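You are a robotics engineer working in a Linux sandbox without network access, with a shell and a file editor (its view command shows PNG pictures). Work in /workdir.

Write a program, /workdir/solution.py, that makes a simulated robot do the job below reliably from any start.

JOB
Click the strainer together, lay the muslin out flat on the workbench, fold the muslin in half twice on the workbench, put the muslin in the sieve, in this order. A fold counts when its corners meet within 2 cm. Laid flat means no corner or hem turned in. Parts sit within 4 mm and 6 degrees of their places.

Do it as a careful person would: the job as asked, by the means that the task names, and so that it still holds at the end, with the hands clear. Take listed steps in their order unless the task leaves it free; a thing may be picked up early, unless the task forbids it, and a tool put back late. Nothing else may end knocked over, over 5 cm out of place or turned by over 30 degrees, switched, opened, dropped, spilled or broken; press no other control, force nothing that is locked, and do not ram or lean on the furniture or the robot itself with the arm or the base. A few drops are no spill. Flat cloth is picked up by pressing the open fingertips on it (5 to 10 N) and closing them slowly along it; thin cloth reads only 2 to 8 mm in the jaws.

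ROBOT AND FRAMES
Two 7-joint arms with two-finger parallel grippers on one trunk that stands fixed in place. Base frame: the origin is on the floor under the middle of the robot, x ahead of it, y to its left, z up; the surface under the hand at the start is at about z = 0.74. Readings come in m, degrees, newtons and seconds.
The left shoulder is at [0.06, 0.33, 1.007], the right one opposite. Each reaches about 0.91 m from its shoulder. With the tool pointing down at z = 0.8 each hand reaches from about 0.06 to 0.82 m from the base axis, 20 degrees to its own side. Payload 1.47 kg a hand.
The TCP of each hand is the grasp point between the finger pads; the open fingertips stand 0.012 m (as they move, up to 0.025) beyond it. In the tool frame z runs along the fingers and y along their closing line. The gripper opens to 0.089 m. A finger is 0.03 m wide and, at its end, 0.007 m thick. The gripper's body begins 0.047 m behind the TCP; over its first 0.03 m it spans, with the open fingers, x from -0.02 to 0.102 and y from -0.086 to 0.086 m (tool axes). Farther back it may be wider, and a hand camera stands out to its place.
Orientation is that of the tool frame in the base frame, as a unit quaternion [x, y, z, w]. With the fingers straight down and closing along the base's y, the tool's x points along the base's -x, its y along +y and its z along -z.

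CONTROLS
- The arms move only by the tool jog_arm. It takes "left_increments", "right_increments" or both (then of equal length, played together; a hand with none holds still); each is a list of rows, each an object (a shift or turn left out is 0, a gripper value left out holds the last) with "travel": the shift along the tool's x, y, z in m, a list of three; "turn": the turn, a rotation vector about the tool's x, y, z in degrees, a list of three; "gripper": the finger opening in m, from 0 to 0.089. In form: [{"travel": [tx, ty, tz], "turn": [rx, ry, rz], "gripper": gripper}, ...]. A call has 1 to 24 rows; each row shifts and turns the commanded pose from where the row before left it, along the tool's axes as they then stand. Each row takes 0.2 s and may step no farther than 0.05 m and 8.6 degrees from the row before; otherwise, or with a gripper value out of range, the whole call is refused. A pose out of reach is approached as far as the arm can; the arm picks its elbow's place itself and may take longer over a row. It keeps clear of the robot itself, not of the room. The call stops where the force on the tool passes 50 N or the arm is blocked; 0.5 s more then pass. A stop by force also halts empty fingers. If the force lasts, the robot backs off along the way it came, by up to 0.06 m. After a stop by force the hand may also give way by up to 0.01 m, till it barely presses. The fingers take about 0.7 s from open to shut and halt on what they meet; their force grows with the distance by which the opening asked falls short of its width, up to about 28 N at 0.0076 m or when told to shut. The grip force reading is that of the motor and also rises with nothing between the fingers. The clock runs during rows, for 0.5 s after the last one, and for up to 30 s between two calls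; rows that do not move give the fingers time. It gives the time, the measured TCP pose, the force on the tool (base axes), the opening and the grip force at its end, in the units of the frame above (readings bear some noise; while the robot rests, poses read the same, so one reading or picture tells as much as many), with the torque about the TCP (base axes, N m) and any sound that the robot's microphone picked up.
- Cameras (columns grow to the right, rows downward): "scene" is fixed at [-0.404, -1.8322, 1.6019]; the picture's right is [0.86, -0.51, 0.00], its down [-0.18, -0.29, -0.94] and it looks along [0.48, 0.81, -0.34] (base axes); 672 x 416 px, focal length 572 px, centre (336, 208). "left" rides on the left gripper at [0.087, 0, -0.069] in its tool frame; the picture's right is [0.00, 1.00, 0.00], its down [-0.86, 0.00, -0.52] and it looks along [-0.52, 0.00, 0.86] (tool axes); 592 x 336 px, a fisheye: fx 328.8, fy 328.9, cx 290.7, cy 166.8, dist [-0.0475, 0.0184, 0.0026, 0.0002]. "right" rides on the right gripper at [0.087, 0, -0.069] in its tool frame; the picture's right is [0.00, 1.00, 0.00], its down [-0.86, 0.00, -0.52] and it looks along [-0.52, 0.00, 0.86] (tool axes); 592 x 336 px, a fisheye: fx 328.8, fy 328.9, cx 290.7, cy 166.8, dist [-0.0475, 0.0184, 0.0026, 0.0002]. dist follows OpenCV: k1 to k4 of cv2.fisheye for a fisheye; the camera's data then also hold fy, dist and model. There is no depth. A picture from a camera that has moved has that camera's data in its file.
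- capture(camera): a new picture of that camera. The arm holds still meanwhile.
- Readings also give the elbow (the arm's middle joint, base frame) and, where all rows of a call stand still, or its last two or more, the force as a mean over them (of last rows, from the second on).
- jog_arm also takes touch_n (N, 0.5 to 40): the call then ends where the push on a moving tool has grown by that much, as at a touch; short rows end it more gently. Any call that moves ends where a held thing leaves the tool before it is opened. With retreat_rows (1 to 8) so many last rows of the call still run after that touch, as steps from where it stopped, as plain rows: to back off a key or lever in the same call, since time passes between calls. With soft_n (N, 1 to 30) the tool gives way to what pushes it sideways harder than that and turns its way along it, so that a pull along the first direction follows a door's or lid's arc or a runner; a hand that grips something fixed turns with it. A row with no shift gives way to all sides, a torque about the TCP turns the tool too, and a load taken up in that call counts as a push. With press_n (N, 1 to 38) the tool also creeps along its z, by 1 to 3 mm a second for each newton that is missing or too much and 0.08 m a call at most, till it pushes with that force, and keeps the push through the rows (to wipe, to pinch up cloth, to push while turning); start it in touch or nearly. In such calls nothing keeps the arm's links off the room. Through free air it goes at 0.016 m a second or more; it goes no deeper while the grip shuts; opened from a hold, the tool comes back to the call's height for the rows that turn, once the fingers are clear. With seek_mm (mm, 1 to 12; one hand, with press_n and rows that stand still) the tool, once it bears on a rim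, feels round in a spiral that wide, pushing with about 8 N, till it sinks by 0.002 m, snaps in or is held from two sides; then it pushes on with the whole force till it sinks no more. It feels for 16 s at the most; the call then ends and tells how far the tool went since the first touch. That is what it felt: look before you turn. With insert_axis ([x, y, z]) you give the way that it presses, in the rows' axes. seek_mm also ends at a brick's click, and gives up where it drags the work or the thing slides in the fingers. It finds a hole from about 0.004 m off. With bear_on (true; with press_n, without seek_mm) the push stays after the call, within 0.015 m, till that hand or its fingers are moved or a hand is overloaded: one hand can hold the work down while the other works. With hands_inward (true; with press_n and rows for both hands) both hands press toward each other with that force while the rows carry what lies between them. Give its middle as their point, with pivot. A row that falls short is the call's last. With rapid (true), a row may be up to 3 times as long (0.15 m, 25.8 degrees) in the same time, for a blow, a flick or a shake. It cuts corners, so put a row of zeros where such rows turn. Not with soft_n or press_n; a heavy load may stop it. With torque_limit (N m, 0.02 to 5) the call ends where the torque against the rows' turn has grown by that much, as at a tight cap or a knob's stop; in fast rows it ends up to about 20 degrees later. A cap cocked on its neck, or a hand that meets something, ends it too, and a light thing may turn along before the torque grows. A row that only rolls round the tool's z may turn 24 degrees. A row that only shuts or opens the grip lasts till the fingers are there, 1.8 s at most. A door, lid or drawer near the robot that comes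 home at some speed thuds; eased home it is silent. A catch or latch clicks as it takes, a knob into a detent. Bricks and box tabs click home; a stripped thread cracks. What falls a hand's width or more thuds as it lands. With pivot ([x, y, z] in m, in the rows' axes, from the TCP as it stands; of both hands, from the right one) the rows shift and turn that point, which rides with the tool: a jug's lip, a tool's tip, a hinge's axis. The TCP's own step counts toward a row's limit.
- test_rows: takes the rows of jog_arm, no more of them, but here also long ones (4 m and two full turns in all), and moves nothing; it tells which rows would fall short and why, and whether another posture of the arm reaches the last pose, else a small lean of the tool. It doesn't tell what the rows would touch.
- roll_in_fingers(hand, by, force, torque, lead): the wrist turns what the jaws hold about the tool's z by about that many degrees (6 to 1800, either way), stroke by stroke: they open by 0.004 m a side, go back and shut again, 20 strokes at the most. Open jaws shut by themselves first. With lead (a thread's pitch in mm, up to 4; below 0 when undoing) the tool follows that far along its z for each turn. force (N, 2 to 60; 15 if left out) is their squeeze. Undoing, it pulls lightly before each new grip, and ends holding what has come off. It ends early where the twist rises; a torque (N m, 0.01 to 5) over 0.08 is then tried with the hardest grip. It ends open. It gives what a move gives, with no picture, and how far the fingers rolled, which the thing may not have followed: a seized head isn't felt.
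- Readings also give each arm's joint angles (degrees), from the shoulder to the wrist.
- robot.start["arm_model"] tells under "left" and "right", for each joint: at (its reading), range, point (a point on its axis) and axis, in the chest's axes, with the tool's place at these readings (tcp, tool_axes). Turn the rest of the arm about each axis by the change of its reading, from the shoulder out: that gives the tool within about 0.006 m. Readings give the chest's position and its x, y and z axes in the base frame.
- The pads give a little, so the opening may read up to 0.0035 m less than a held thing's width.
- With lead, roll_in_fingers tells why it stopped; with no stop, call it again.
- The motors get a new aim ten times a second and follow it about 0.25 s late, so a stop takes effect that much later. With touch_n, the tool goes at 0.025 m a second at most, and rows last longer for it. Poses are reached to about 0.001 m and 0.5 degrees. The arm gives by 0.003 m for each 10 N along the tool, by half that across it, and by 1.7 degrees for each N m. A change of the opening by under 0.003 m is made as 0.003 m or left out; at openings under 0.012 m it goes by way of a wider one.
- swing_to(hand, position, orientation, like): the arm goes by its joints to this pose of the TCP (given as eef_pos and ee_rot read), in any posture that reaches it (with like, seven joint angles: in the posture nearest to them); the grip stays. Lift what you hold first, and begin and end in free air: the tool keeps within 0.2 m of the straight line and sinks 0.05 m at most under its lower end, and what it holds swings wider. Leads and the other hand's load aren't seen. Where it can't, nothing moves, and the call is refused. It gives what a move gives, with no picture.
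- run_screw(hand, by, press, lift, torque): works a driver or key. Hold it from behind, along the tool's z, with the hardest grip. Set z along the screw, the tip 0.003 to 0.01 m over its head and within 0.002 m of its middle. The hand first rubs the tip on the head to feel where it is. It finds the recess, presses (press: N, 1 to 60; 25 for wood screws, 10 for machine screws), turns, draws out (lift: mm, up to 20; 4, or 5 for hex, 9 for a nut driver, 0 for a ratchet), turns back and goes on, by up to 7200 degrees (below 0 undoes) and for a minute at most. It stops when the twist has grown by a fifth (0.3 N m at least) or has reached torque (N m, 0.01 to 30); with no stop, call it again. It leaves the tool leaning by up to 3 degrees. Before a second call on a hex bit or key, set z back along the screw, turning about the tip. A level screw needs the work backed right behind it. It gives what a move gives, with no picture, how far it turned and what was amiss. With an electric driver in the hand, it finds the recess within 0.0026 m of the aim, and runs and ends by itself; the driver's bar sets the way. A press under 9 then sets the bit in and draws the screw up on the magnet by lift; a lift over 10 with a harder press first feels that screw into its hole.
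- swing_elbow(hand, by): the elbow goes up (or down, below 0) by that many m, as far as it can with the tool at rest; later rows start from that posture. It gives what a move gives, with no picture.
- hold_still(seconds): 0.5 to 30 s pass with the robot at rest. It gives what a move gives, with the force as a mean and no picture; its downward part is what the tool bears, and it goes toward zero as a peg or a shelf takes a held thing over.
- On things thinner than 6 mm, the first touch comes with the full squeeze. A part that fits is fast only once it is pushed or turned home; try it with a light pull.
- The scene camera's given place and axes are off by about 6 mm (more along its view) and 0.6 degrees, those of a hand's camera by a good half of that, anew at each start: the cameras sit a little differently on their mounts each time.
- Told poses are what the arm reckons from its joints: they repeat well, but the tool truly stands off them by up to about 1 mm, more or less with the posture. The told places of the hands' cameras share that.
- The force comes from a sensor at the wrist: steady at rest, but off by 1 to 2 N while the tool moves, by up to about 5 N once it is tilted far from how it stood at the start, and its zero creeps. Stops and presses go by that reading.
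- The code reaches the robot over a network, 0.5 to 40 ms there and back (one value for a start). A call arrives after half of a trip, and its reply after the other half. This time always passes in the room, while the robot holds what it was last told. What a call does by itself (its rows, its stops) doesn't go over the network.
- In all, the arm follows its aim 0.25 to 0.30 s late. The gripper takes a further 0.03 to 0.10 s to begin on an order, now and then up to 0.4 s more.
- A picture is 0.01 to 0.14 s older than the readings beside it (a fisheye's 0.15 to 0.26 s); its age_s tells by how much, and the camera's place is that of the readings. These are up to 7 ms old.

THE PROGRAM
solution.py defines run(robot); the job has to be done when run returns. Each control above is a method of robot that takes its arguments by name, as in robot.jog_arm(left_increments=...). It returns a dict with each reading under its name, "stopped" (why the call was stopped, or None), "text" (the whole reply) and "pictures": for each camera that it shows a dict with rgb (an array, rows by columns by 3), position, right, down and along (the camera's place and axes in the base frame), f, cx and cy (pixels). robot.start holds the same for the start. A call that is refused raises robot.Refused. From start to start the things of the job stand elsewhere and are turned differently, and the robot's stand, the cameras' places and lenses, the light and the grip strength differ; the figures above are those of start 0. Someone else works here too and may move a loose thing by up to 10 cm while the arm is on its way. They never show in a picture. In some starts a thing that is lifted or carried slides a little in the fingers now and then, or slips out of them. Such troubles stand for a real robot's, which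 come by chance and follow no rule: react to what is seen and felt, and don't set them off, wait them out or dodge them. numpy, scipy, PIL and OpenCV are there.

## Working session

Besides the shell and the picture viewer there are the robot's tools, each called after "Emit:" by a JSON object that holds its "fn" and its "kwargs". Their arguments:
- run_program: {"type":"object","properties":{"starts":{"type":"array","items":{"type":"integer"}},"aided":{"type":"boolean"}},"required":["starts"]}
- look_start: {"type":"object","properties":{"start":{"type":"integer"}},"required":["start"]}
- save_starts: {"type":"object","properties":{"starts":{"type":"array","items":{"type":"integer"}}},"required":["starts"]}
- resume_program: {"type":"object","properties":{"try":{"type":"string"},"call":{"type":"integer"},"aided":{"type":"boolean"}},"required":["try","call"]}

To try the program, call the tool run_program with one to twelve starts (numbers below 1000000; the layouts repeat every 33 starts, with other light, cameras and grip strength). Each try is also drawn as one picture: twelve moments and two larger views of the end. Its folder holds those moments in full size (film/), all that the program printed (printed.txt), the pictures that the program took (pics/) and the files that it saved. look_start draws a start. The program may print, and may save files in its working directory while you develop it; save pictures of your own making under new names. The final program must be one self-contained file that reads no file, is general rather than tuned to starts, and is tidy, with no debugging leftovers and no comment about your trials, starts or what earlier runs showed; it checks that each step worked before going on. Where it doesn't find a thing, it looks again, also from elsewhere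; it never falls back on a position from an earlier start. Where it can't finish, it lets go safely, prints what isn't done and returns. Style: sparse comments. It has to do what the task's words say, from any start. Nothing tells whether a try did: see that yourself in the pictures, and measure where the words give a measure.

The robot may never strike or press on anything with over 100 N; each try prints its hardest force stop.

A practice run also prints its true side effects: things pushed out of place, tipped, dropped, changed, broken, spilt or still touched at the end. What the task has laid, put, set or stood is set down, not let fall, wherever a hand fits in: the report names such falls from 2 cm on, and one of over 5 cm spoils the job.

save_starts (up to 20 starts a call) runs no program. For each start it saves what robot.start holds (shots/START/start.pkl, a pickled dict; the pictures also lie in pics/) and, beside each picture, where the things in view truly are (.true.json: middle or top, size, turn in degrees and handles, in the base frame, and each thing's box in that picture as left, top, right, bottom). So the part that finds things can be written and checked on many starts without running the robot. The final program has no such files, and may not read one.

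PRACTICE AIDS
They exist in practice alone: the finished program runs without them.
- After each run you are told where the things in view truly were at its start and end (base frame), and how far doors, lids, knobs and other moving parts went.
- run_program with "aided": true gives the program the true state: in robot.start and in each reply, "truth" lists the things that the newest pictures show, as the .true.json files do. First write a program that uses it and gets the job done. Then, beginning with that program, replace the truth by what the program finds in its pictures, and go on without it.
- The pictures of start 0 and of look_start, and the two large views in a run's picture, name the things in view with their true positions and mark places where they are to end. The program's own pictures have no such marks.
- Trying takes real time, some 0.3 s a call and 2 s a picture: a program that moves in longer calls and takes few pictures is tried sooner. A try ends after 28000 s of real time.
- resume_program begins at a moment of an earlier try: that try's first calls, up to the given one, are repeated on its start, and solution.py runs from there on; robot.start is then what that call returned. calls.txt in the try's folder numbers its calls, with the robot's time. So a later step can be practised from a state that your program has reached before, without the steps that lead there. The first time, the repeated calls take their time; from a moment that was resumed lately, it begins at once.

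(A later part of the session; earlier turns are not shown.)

Emit:
{"fn": "run_program", "kwargs": {"starts": [140,143,145,149,151,153,155,157,159,160,162,163], "aided": true}}

```text
start 140: the program ran to its end; ended at 2860 s after 1856 calls; force stops 0; side effects: none; picture: runs/068_start140/film.png
truly, at the start (base frame, m): catch basin middle [0.418, -0.318, 0.758], turned -91.0 degrees; mesh tray middle [0.597, 0.482, 0.769], turned 101.0 degrees; drain plug middle [0.315, 0.401, 0.757], turned 113.0 degrees; stand leg middle [0.413, 0.404, 0.79], turned 127.0 degrees; stand leg middle [0.426, 0.482, 0.79], turned -163.0 degrees; stand leg middle [0.372, 0.3, 0.79], turned -151.0 degrees; stand leg middle [0.434, 0.356, 0.79], turned -74.0 degrees; muslin middle [0.661, -0.287, 0.759], its own corners [[0.753, -0.225, 0.741], [0.717, -0.337, 0.741], [0.664, -0.439, 0.755], [0.531, -0.222, 0.743]], 34% lying open; workbench top [0.68, 0.3, 0.74], turned -90.0 degrees; sieve top [0.597, 0.481, 0.764], turned 101.0 degrees; strainer board middle [0.529, 0.379, 0.751], turned -87.0 degrees
truly, at the end (base frame, m): catch basin middle [0.477, -0.325, 0.758], turned -90.0 degrees; mesh tray middle [0.478, -0.325, 0.84], turned 0.0 degrees; stand leg middle [0.394, -0.244, 0.787], turned -47.0 degrees; stand leg middle [0.558, -0.242, 0.787], turned -168.0 degrees; muslin middle [0.434, -0.044, 0.744], its own corners [[0.328, -0.062, 0.744], [0.327, -0.06, 0.741], [0.325, -0.06, 0.742], [0.324, -0.053, 0.743]], 26% lying open; workbench top [0.68, 0.3, 0.74], turned -90.0 degrees; sieve top [0.478, -0.325, 0.835], turned -90.0 degrees; strainer board middle [0.529, 0.379, 0.751], turned -87.0 degrees
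trying again: stopped in row 23 (left hand): the held thing left the tool; the commanded pose is now the measured one
trying again: stopped in row 23 (left hand): the held thing left the tool; the commanded pose is now the measured one
trying again: stopped in row 18 (left hand): the held thing left the tool; the commanded pose is now the measured one
trying again: the muslin does not line up with the edge
trying again: the muslin does not line up with the edge
trying again: the muslin does not line up with the edge
trying again: the muslin does not line up with the edge
trying again: the muslin does not line up with the edge
trying again: the muslin does not line up with the edge
trying again: the muslin does not line up with the edge
trying again: the muslin does not line up with the edge
trying again: the muslin does not line up with the edge
trying again: the muslin does not line up with the edge
trying again: the muslin does not line up with the edge
trying again: the muslin does not line up with the edge
not done: lay the muslin flat, fold it twice and put it in the sieve (the muslin does not stay flat and folded)

start 143: the program ran to its end; ended at 1178 s after 732 calls; force stops 0; side effects: none; picture: runs/068_start143/film.png
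truly, at the start (base frame, m): catch basin middle [0.412, -0.186, 0.758], turned -89.0 degrees; mesh tray middle [0.575, 0.268, 0.769], turned -128.0 degrees; drain plug middle [0.314, 0.524, 0.757], turned 176.0 degrees; stand leg middle [0.53, 0.513, 0.79], turned -172.0 degrees; stand leg middle [0.526, 0.457, 0.79], turned 34.0 degrees; stand leg middle [0.371, 0.354, 0.79], turned 149.0 degrees; stand leg middle [0.379, 0.3, 0.79], turned -90.0 degrees; muslin middle [0.66, -0.238, 0.759], its own corners [[0.753, -0.175, 0.741], [0.717, -0.287, 0.741], [0.667, -0.389, 0.753], [0.53, -0.172, 0.742]], 35% lying open; workbench top [0.68, 0.35, 0.74], turned -90.0 degrees; sieve top [0.575, 0.268, 0.764], turned -128.0 degrees; strainer board middle [0.505, 0.405, 0.751], turned -90.0 degrees
truly, at the end (base frame, m): catch basin middle [0.479, -0.301, 0.758], turned -85.0 degrees; mesh tray middle [0.48, -0.302, 0.84], turned -175.0 degrees; drain plug middle [0.479, -0.301, 0.763], turned 111.0 degrees; stand leg middle [0.554, -0.212, 0.787], turned 159.0 degrees; stand leg middle [0.39, -0.226, 0.787], turned -21.0 degrees; stand leg middle [0.568, -0.375, 0.787], turned 112.0 degrees; stand leg middle [0.405, -0.39, 0.787], turned -118.0 degrees; muslin middle [0.42, 0.039, 0.744], its own corners [[0.31, 0.033, 0.744], [0.313, 0.036, 0.741], [0.308, 0.037, 0.742], [0.311, 0.044, 0.743]], 26% lying open; workbench top [0.68, 0.35, 0.74], turned -90.0 degrees; sieve top [0.48, -0.302, 0.835], turned -85.0 degrees; strainer board middle [0.505, 0.405, 0.751], turned -90.0 degrees
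trying again: the muslin does not line up with the edge
trying again: the muslin does not line up with the edge
trying again: the muslin does not line up with the edge
EXC AssertionError()

start 145: the program ran to its end; ended at 838 s after 511 calls; force stops 0; side effects: none; picture: runs/068_start145/film.png
truly, at the start (base frame, m): catch basin middle [0.426, -0.24, 0.758], turned -86.0 degrees; mesh tray middle [0.599, 0.33, 0.773], turned 100.0 degrees; drain plug middle [0.408, 0.446, 0.766], turned -178.0 degrees; stand leg middle [0.304, 0.232, 0.781], turned -139.0 degrees; stand leg middle [0.326, 0.191, 0.751], turned 169.0 degrees; stand leg middle [0.378, 0.392, 0.79], turned -119.0 degrees; stand leg middle [0.32, 0.284, 0.781], turned 14.0 degrees; muslin middle [0.661, -0.287, 0.761], its own corners [[0.753, -0.225, 0.741], [0.717, -0.337, 0.741], [0.664, -0.436, 0.761], [0.536, -0.217, 0.753]], 33% lying open; workbench top [0.68, 0.3, 0.74], turned -90.0 degrees; sieve top [0.599, 0.33, 0.767], turned 100.0 degrees; strainer board middle [0.535, 0.351, 0.751], turned -91.0 degrees; strainer leaflet middle [0.892, 0.169, 0.873], turned -87.0 degrees
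truly, at the end (base frame, m): catch basin middle [0.478, -0.324, 0.758], turned -90.0 degrees; mesh tray middle [0.479, -0.324, 0.84], turned 90.0 degrees; stand leg middle [0.56, -0.241, 0.787], turned -153.0 degrees; stand leg middle [0.396, -0.242, 0.787], turned 162.0 degrees; muslin middle [0.486, -0.323, 0.837], its own corners [[0.401, -0.257, 0.836], [0.405, -0.251, 0.835], [0.403, -0.25, 0.836], [0.411, -0.248, 0.837]], 26% lying open; workbench top [0.68, 0.3, 0.74], turned -90.0 degrees; sieve top [0.479, -0.324, 0.835], turned -90.0 degrees; strainer board middle [0.535, 0.351, 0.751], turned -91.0 degrees
trying again: no further part is seen within reach

start 149: the program ran to its end; ended at 1155 s after 703 calls; force stops 0; side effects: none; picture: runs/068_start149/film.png
truly, at the start (base frame, m): catch basin middle [0.466, -0.293, 0.758], turned -88.0 degrees; mesh tray middle [0.694, 0.44, 0.769], turned -92.0 degrees; drain plug middle [0.462, 0.378, 0.766], turned 119.0 degrees; stand leg middle [0.458, 0.222, 0.781], turned -23.0 degrees; stand leg middle [0.359, 0.247, 0.781], turned 161.0 degrees; stand leg middle [0.394, 0.463, 0.79], turned -98.0 degrees; stand leg middle [0.49, 0.463, 0.76], turned -107.0 degrees; muslin middle [0.711, -0.288, 0.759], its own corners [[0.803, -0.225, 0.741], [0.767, -0.337, 0.741], [0.718, -0.439, 0.752], [0.58, -0.221, 0.742]], 35% lying open; workbench top [0.73, 0.3, 0.74], turned -90.0 degrees; sieve top [0.694, 0.439, 0.763], turned -92.0 degrees; strainer board middle [0.568, 0.381, 0.751], turned -91.0 degrees
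truly, at the end (base frame, m): catch basin middle [0.478, -0.323, 0.758], turned -90.0 degrees; mesh tray middle [0.479, -0.323, 0.84], turned -180.0 degrees; stand leg middle [0.396, -0.241, 0.787], turned -158.0 degrees; stand leg middle [0.56, -0.24, 0.787], turned 58.0 degrees; muslin middle [0.482, -0.324, 0.837], its own corners [[0.403, -0.253, 0.836], [0.409, -0.251, 0.835], [0.405, -0.245, 0.836], [0.411, -0.244, 0.837]], 27% lying open; workbench top [0.73, 0.3, 0.74], turned -90.0 degrees; sieve top [0.479, -0.323, 0.835], turned -90.0 degrees; strainer board middle [0.568, 0.381, 0.751], turned -91.0 degrees
trying again: the plug is not in the fingers
trying again: stopped in row 8 (left hand): the held thing left the tool; the commanded pose is now the measured one
trying again: stopped in row 13 (left hand): the held thing left the tool; the commanded pose is now the measured one

start 151: the program ran to its end; ended at 499 s after 309 calls; force stops 5, the hardest at 51 N; side effects: none; picture: runs/068_start151/film.png
truly, at the start (base frame, m): catch basin middle [0.48, -0.321, 0.758], turned -89.0 degrees; mesh tray middle [0.645, 0.272, 0.773], turned -98.0 degrees; drain plug middle [0.361, 0.417, 0.757], turned -50.0 degrees; stand leg middle [0.444, 0.417, 0.79], turned -126.0 degrees; stand leg middle [0.453, 0.331, 0.79], turned 116.0 degrees; stand leg middle [0.442, 0.167, 0.781], turned -161.0 degrees; stand leg middle [0.4, 0.255, 0.79], turned -88.0 degrees; muslin middle [0.711, -0.337, 0.761], its own corners [[0.803, -0.274, 0.741], [0.767, -0.387, 0.741], [0.716, -0.485, 0.761], [0.59, -0.268, 0.756]], 33% lying open; workbench top [0.73, 0.25, 0.74], turned -90.0 degrees; sieve top [0.645, 0.272, 0.767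], turned -98.0 degrees; strainer board middle [0.562, 0.322, 0.751], turned -93.0 degrees
truly, at the end (base frame, m): catch basin middle [0.435, -0.054, 0.758], turned -59.0 degrees; mesh tray middle [0.436, -0.053, 0.84], turned -59.0 degrees; stand leg middle [0.407, -0.166, 0.787], turned -160.0 degrees; stand leg middle [0.548, -0.082, 0.787], turned -86.0 degrees; muslin middle [0.606, 0.021, 0.755], its own corners [[0.731, -0.015, 0.741], [0.737, -0.083, 0.741], [0.586, -0.088, 0.758], [0.458, 0.134, 0.746]], 33% lying open; workbench top [0.73, 0.25, 0.74], turned -90.0 degrees; sieve top [0.436, -0.053, 0.835], turned -59.0 degrees; strainer board middle [0.562, 0.322, 0.751], turned -93.0 degrees
trying again: stopped in row 4 (right hand): the force on the tool passed its limit at 50 N (the readings are from after the stop); the commanded pose is now the measured one
trying again: stopped in row 4 (right hand): the force on the tool passed its limit at 51 N (the readings are from after the stop); the commanded pose is now the measured one
trying again: stopped in row 4 (right hand): the force on the tool passed its limit at 50 N (the readings are from after the stop); the commanded pose is now the measured one
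trying again: stopped in row 4 (right hand): the force on the tool passed its limit at 50 N (the readings are from after the stop); the commanded pose is now the measured one
not done: lay the muslin flat, fold it twice and put it in the sieve (stopped in row 3 (right hand): the force on the tool passed its limit at 50 N (the readings are from after the stop); the commanded pose is now the measured one)

start 153: the program ran to its end; ended at 944 s after 574 calls; force stops 0; side effects: none; picture: runs/068_start153/film.png
truly, at the start (base frame, m): catch basin middle [0.515, -0.327, 0.758], turned -91.0 degrees; mesh tray middle [0.694, 0.223, 0.769], turned -72.0 degrees; drain plug middle [0.608, 0.429, 0.766], turned 39.0 degrees; stand leg middle [0.409, 0.174, 0.781], turned 94.0 degrees; stand leg middle [0.67, 0.396, 0.79], turned 77.0 degrees; stand leg middle [0.498, 0.195, 0.79], turned -143.0 degrees; stand leg middle [0.531, 0.442, 0.781], turned -53.0 degrees; muslin middle [0.761, -0.337, 0.759], its own corners [[0.853, -0.275, 0.741], [0.817, -0.387, 0.741], [0.768, -0.489, 0.753], [0.63, -0.271, 0.742]], 35% lying open; workbench top [0.78, 0.25, 0.74], turned -90.0 degrees; sieve top [0.694, 0.223, 0.764], turned -72.0 degrees
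truly, at the end (base frame, m): catch basin middle [0.502, -0.373, 0.758], turned -90.0 degrees; mesh tray middle [0.504, -0.373, 0.84], turned -90.0 degrees; stand leg middle [0.42, -0.292, 0.787], turned 33.0 degrees; stand leg middle [0.584, -0.291, 0.787], turned -97.0 degrees; muslin middle [0.511, -0.379, 0.837], its own corners [[0.432, -0.305, 0.837], [0.432, -0.308, 0.835], [0.432, -0.302, 0.836], [0.437, -0.3, 0.837]], 26% lying open; workbench top [0.78, 0.25, 0.74], turned -90.0 degrees; sieve top [0.504, -0.373, 0.835], turned -90.0 degrees; strainer board middle [0.605, 0.305, 0.751], turned -90.0 degrees
trying again: the muslin does not line up with the edge

start 155: the program ran to its end; ended at 757 s after 456 calls; force stops 0; side effects: none; picture: runs/068_start155/film.png
truly, at the start (base frame, m): catch basin middle [0.529, -0.255, 0.758], turned -87.0 degrees; mesh tray middle [0.685, 0.281, 0.769], turned 74.0 degrees; drain plug middle [0.428, 0.416, 0.766], turned 80.0 degrees; stand leg middle [0.499, 0.384, 0.79], turned -8.0 degrees; stand leg middle [0.418, 0.319, 0.79], turned 27.0 degrees; stand leg middle [0.513, 0.483, 0.79], turned -17.0 degrees; stand leg middle [0.523, 0.44, 0.79], turned 123.0 degrees; muslin middle [0.761, -0.287, 0.76], its own corners [[0.853, -0.225, 0.741], [0.817, -0.337, 0.741], [0.766, -0.44, 0.752], [0.638, -0.219, 0.755]], 34% lying open; workbench top [0.78, 0.3, 0.74], turned -90.0 degrees; sieve top [0.685, 0.281, 0.764], turned 74.0 degrees; strainer board middle [0.59, 0.353, 0.751], turned -94.0 degrees
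truly, at the end (base frame, m): catch basin middle [0.503, -0.324, 0.758], turned -90.0 degrees; mesh tray middle [0.504, -0.324, 0.84], turned 0.0 degrees; drain plug middle [0.503, -0.324, 0.763], turned 38.0 degrees; stand leg middle [0.586, -0.405, 0.787], turned -54.0 degrees; stand leg middle [0.422, -0.406, 0.787], turned -18.0 degrees; stand leg middle [0.584, -0.241, 0.787], turned -61.0 degrees; stand leg middle [0.42, -0.242, 0.787], turned 78.0 degrees; muslin middle [0.511, -0.326, 0.837], its own corners [[0.425, -0.258, 0.836], [0.433, -0.257, 0.835], [0.429, -0.251, 0.836], [0.437, -0.247, 0.837]], 27% lying open; workbench top [0.78, 0.3, 0.74], turned -90.0 degrees; sieve top [0.504, -0.324, 0.835], turned -90.0 degrees; strainer board middle [0.59, 0.353, 0.751], turned -94.0 degrees

start 157: the program ran to its end; ended at 763 s after 467 calls; force stops 0; side effects: none; picture: runs/068_start157/film.png
truly, at the start (base frame, m): catch basin middle [0.414, -0.269, 0.758], turned -87.0 degrees; mesh tray middle [0.576, 0.43, 0.773], turned 105.0 degrees; drain plug middle [0.431, 0.248, 0.766], turned -163.0 degrees; stand leg middle [0.33, 0.216, 0.781], turned -138.0 degrees; stand leg middle [0.348, 0.319, 0.79], turned -178.0 degrees; stand leg middle [0.387, 0.344, 0.79], turned -124.0 degrees; stand leg middle [0.489, 0.207, 0.751], turned 10.0 degrees; muslin middle [0.661, -0.288, 0.759], its own corners [[0.753, -0.225, 0.741], [0.717, -0.337, 0.741], [0.668, -0.439, 0.752], [0.53, -0.222, 0.742]], 35% lying open; workbench top [0.68, 0.3, 0.74], turned -90.0 degrees; sieve top [0.576, 0.43, 0.767], turned 105.0 degrees; strainer board middle [0.492, 0.376, 0.751], turned -85.0 degrees
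truly, at the end (base frame, m): catch basin middle [0.478, -0.323, 0.758], turned -90.0 degrees; mesh tray middle [0.479, -0.323, 0.84], turned 90.0 degrees; stand leg middle [0.396, -0.406, 0.787], turned -168.0 degrees; stand leg middle [0.56, -0.405, 0.787], turned 138.0 degrees; stand leg middle [0.395, -0.242, 0.787], turned -169.0 degrees; stand leg middle [0.559, -0.241, 0.787], turned -159.0 degrees; muslin middle [0.487, -0.327, 0.837], its own corners [[0.403, -0.258, 0.836], [0.411, -0.252, 0.835], [0.406, -0.249, 0.836], [0.417, -0.247, 0.837]], 27% lying open; sieve top [0.479, -0.323, 0.835], turned -90.0 degrees; strainer board middle [0.492, 0.376, 0.751], turned -85.0 degrees

start 159: the program ran to its end; ended at 775 s after 454 calls; force stops 0; side effects: none; picture: runs/068_start159/film.png
truly, at the start (base frame, m): catch basin middle [0.425, -0.272, 0.758], turned -90.0 degrees; mesh tray middle [0.6, 0.398, 0.773], turned -83.0 degrees; drain plug middle [0.406, 0.396, 0.766], turned -61.0 degrees; stand leg middle [0.392, 0.494, 0.79], turned 15.0 degrees; stand leg middle [0.311, 0.246, 0.781], turned -36.0 degrees; stand leg middle [0.453, 0.425, 0.79], turned -138.0 degrees; stand leg middle [0.465, 0.285, 0.79], turned 168.0 degrees; muslin middle [0.66, -0.288, 0.76], its own corners [[0.753, -0.225, 0.741], [0.717, -0.337, 0.741], [0.666, -0.439, 0.753], [0.535, -0.221, 0.757]], 34% lying open; workbench top [0.68, 0.3, 0.74], turned -90.0 degrees; sieve top [0.6, 0.398, 0.767], turned -83.0 degrees; strainer board middle [0.541, 0.39, 0.751], turned -83.0 degrees
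truly, at the end (base frame, m): catch basin middle [0.478, -0.322, 0.758], turned -90.0 degrees; mesh tray middle [0.479, -0.322, 0.84], turned -90.0 degrees; stand leg middle [0.56, -0.24, 0.787], turned -29.0 degrees; stand leg middle [0.396, -0.24, 0.787], turned 177.0 degrees; muslin middle [0.485, -0.327, 0.837], its own corners [[0.405, -0.252, 0.838], [0.411, -0.253, 0.835], [0.407, -0.247, 0.836], [0.413, -0.243, 0.837]], 25% lying open; workbench top [0.68, 0.3, 0.74], turned -90.0 degrees; sieve top [0.479, -0.322, 0.835], turned -90.0 degrees; strainer board middle [0.541, 0.39, 0.751], turned -83.0 degrees

start 160: the program ran to its end; ended at 1013 s after 623 calls; force stops 0; side effects: none; picture: runs/068_start160/film.png
truly, at the start (base frame, m): catch basin middle [0.424, -0.279, 0.758], turned -93.0 degrees; mesh tray middle [0.597, 0.301, 0.773], turned 102.0 degrees; drain plug middle [0.306, 0.343, 0.757], turned 75.0 degrees; stand leg middle [0.296, 0.378, 0.751], turned 99.0 degrees; stand leg middle [0.431, 0.45, 0.79], turned -152.0 degrees; stand leg middle [0.392, 0.296, 0.79], turned 57.0 degrees; stand leg middle [0.45, 0.263, 0.79], turned -24.0 degrees; muslin middle [0.66, -0.287, 0.76], its own corners [[0.753, -0.225, 0.741], [0.717, -0.337, 0.741], [0.666, -0.437, 0.758], [0.538, -0.224, 0.762]], 34% lying open; workbench top [0.68, 0.3, 0.74], turned -90.0 degrees; sieve top [0.597, 0.301, 0.767], turned 102.0 degrees; strainer board middle [0.534, 0.348, 0.751], turned -82.0 degrees
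truly, at the end (base frame, m): catch basin middle [0.478, -0.324, 0.758], turned -90.0 degrees; mesh tray middle [0.479, -0.324, 0.84], turned 90.0 degrees; stand leg middle [0.559, -0.242, 0.787], turned 145.0 degrees; stand leg middle [0.395, -0.242, 0.787], turned 148.0 degrees; muslin middle [0.414, 0.039, 0.744], its own corners [[0.301, 0.032, 0.741], [0.307, 0.043, 0.741], [0.303, 0.046, 0.742], [0.305, 0.046, 0.743]], 26% lying open; workbench top [0.68, 0.3, 0.74], turned -90.0 degrees; sieve top [0.479, -0.324, 0.835], turned -90.0 degrees; strainer board middle [0.534, 0.348, 0.751], turned -82.0 degrees
trying again: stopped in row 12 (left hand): the held thing left the tool; the commanded pose is now the measured one
trying again: the muslin does not line up with the edge
EXC AssertionError()

start 162: the program ran to its end; ended at 809 s after 480 calls; force stops 0; side effects: none; picture: runs/068_start162/film.png
truly, at the start (base frame, m): catch basin middle [0.51, -0.344, 0.758], turned -90.0 degrees; mesh tray middle [0.676, 0.386, 0.773], turned 72.0 degrees; drain plug middle [0.5, 0.435, 0.766], turned 157.0 degrees; stand leg middle [0.446, 0.284, 0.79], turned -178.0 degrees; stand leg middle [0.467, 0.383, 0.79], turned -144.0 degrees; stand leg middle [0.508, 0.315, 0.79], turned 13.0 degrees; stand leg middle [0.44, 0.171, 0.781], turned 26.0 degrees; muslin middle [0.76, -0.337, 0.759], its own corners [[0.853, -0.275, 0.741], [0.817, -0.387, 0.741], [0.767, -0.489, 0.754], [0.63, -0.271, 0.742]], 35% lying open; workbench top [0.78, 0.25, 0.74], turned -90.0 degrees; sieve top [0.676, 0.386, 0.767], turned 72.0 degrees; strainer board middle [0.607, 0.342, 0.751], turned -89.0 degrees
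truly, at the end (base frame, m): catch basin middle [0.505, -0.374, 0.758], turned -90.0 degrees; mesh tray middle [0.506, -0.374, 0.84], turned 0.0 degrees; stand leg middle [0.587, -0.292, 0.787], turned -173.0 degrees; stand leg middle [0.423, -0.292, 0.787], turned -16.0 degrees; muslin middle [0.509, -0.374, 0.837], its own corners [[0.427, -0.305, 0.839], [0.427, -0.303, 0.835], [0.428, -0.299, 0.836], [0.434, -0.299, 0.838]], 26% lying open; workbench top [0.78, 0.25, 0.74], turned -90.0 degrees; sieve top [0.506, -0.374, 0.835], turned -90.0 degrees; strainer board middle [0.607, 0.342, 0.751], turned -89.0 degrees

start 163: the program ran to its end; ended at 824 s after 511 calls; force stops 0; side effects: none; picture: runs/068_start163/film.png
truly, at the start (base frame, m): catch basin middle [0.418, -0.245, 0.758], turned -95.0 degrees; mesh tray middle [0.638, 0.43, 0.769], turned 87.0 degrees; drain plug middle [0.479, 0.458, 0.766], turned 93.0 degrees; stand leg middle [0.469, 0.276, 0.79], turned 164.0 degrees; stand leg middle [0.309, 0.233, 0.781], turned 153.0 degrees; stand leg middle [0.514, 0.266, 0.79], turned 89.0 degrees; stand leg middle [0.355, 0.325, 0.79], turned 77.0 degrees; muslin middle [0.66, -0.288, 0.759], its own corners [[0.753, -0.225, 0.741], [0.717, -0.337, 0.741], [0.666, -0.438, 0.755], [0.531, -0.22, 0.741]], 35% lying open; workbench top [0.68, 0.3, 0.74], turned -90.0 degrees; sieve top [0.638, 0.429, 0.763], turned 87.0 degrees; strainer board middle [0.52, 0.371, 0.751], turned -92.0 degrees
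truly, at the end (base frame, m): catch basin middle [0.481, -0.324, 0.758], turned -90.0 degrees; mesh tray middle [0.482, -0.324, 0.84], turned 0.0 degrees; stand leg middle [0.563, -0.406, 0.787], turned 134.0 degrees; stand leg middle [0.399, -0.406, 0.787], turned 124.0 degrees; stand leg middle [0.398, -0.242, 0.787], turned 51.0 degrees; stand leg middle [0.562, -0.242, 0.787], turned 47.0 degrees; muslin middle [0.488, -0.327, 0.837], its own corners [[0.409, -0.255, 0.847], [0.413, -0.251, 0.835], [0.413, -0.243, 0.836], [0.415, -0.249, 0.837]], 27% lying open; sieve top [0.482, -0.324, 0.835], turned -90.0 degrees; strainer board middle [0.52, 0.371, 0.751], turned -92.0 degrees
trying again: stopped in row 10 (left hand): the held thing left the tool; the commanded pose is now the measured one
```

```bash
cd /workdir; ls; wc -l src/*; cat build.sh lg.sh cl.sh
```

```text
build.sh
cl.sh
data.py
e1.py
e2.py
e3.py
ed.py
f1.py
feat.py
fs.py
lay.py
lg.sh
lib0.py
lib1.py
mkstate.py
mont.py
pics
raw.py
rel.py
runs
sc.py
shots
show.py
sn.py
solution.py
src
start0
state.py
t1.py
t10.py
t11.py
t12.py
t13.py
t14.py
t15.py
t16.py
t17.py
t18.py
t19.py
t2.py
t20.py
t21.py
t22.py
t23.py
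t24.py
t25.py
t26.py
t27.py
t28.py
t29.py
t3.py
t4.py
t5.py
t6.py
t7.py
t8.py
t9.py
tmp
tr.py
truth.py
vt.py
x1.py
x2.py
x3.py
x4.py
x5.py
x6.py
x7.py
xb.sh
  149 src/a_base.py
  219 src/b_view.py
  214 src/c_find.py
  237 src/d_arm.py
  131 src/e_bench.py
  452 src/f_build.py
  423 src/g_cloth.py
   18 src/y_run.py
   50 src/z_dev.py
 1893 total
#!/bin/bash
cd /workdir
if [ "$1" = final ]; then cat src/[a-y]_*.py | grep -v '  #D$' > solution.py; else cat src/[a-y]_*.py "$@" src/z_dev.py > solution.py; fi
python3 -c "import solution" && wc -l solution.py
#!/bin/bash
# lg.sh run start [from_call to_call]
awk -v a=${3:-0} -v b=${4:-99999} '{n=substr($2,2)+0; if ($2 ~ /^#/ && n>=a && n<=b) print}' /workdir/runs/$(printf %03d $1)_start$2/log.txt | sed -E 's/ +/ /g; s/^ ?[0-9.]+ //; s/\[ /[/g; s/ \]/]/g; s/array//g' | cut -c1-${W:-170}
#!/bin/bash
# cl.sh run start [from to]: cloth log and pictures
W=240 ./lg.sh "$@" | grep -v ' \. [lr] '
python3 t19.py $1 $2 $(./lg.sh "$@" | awk '/CLOTH look/{print substr($1,2)} /CLOTH snap/{print "s" substr($1,2)}' | tail -${N:-12})
```

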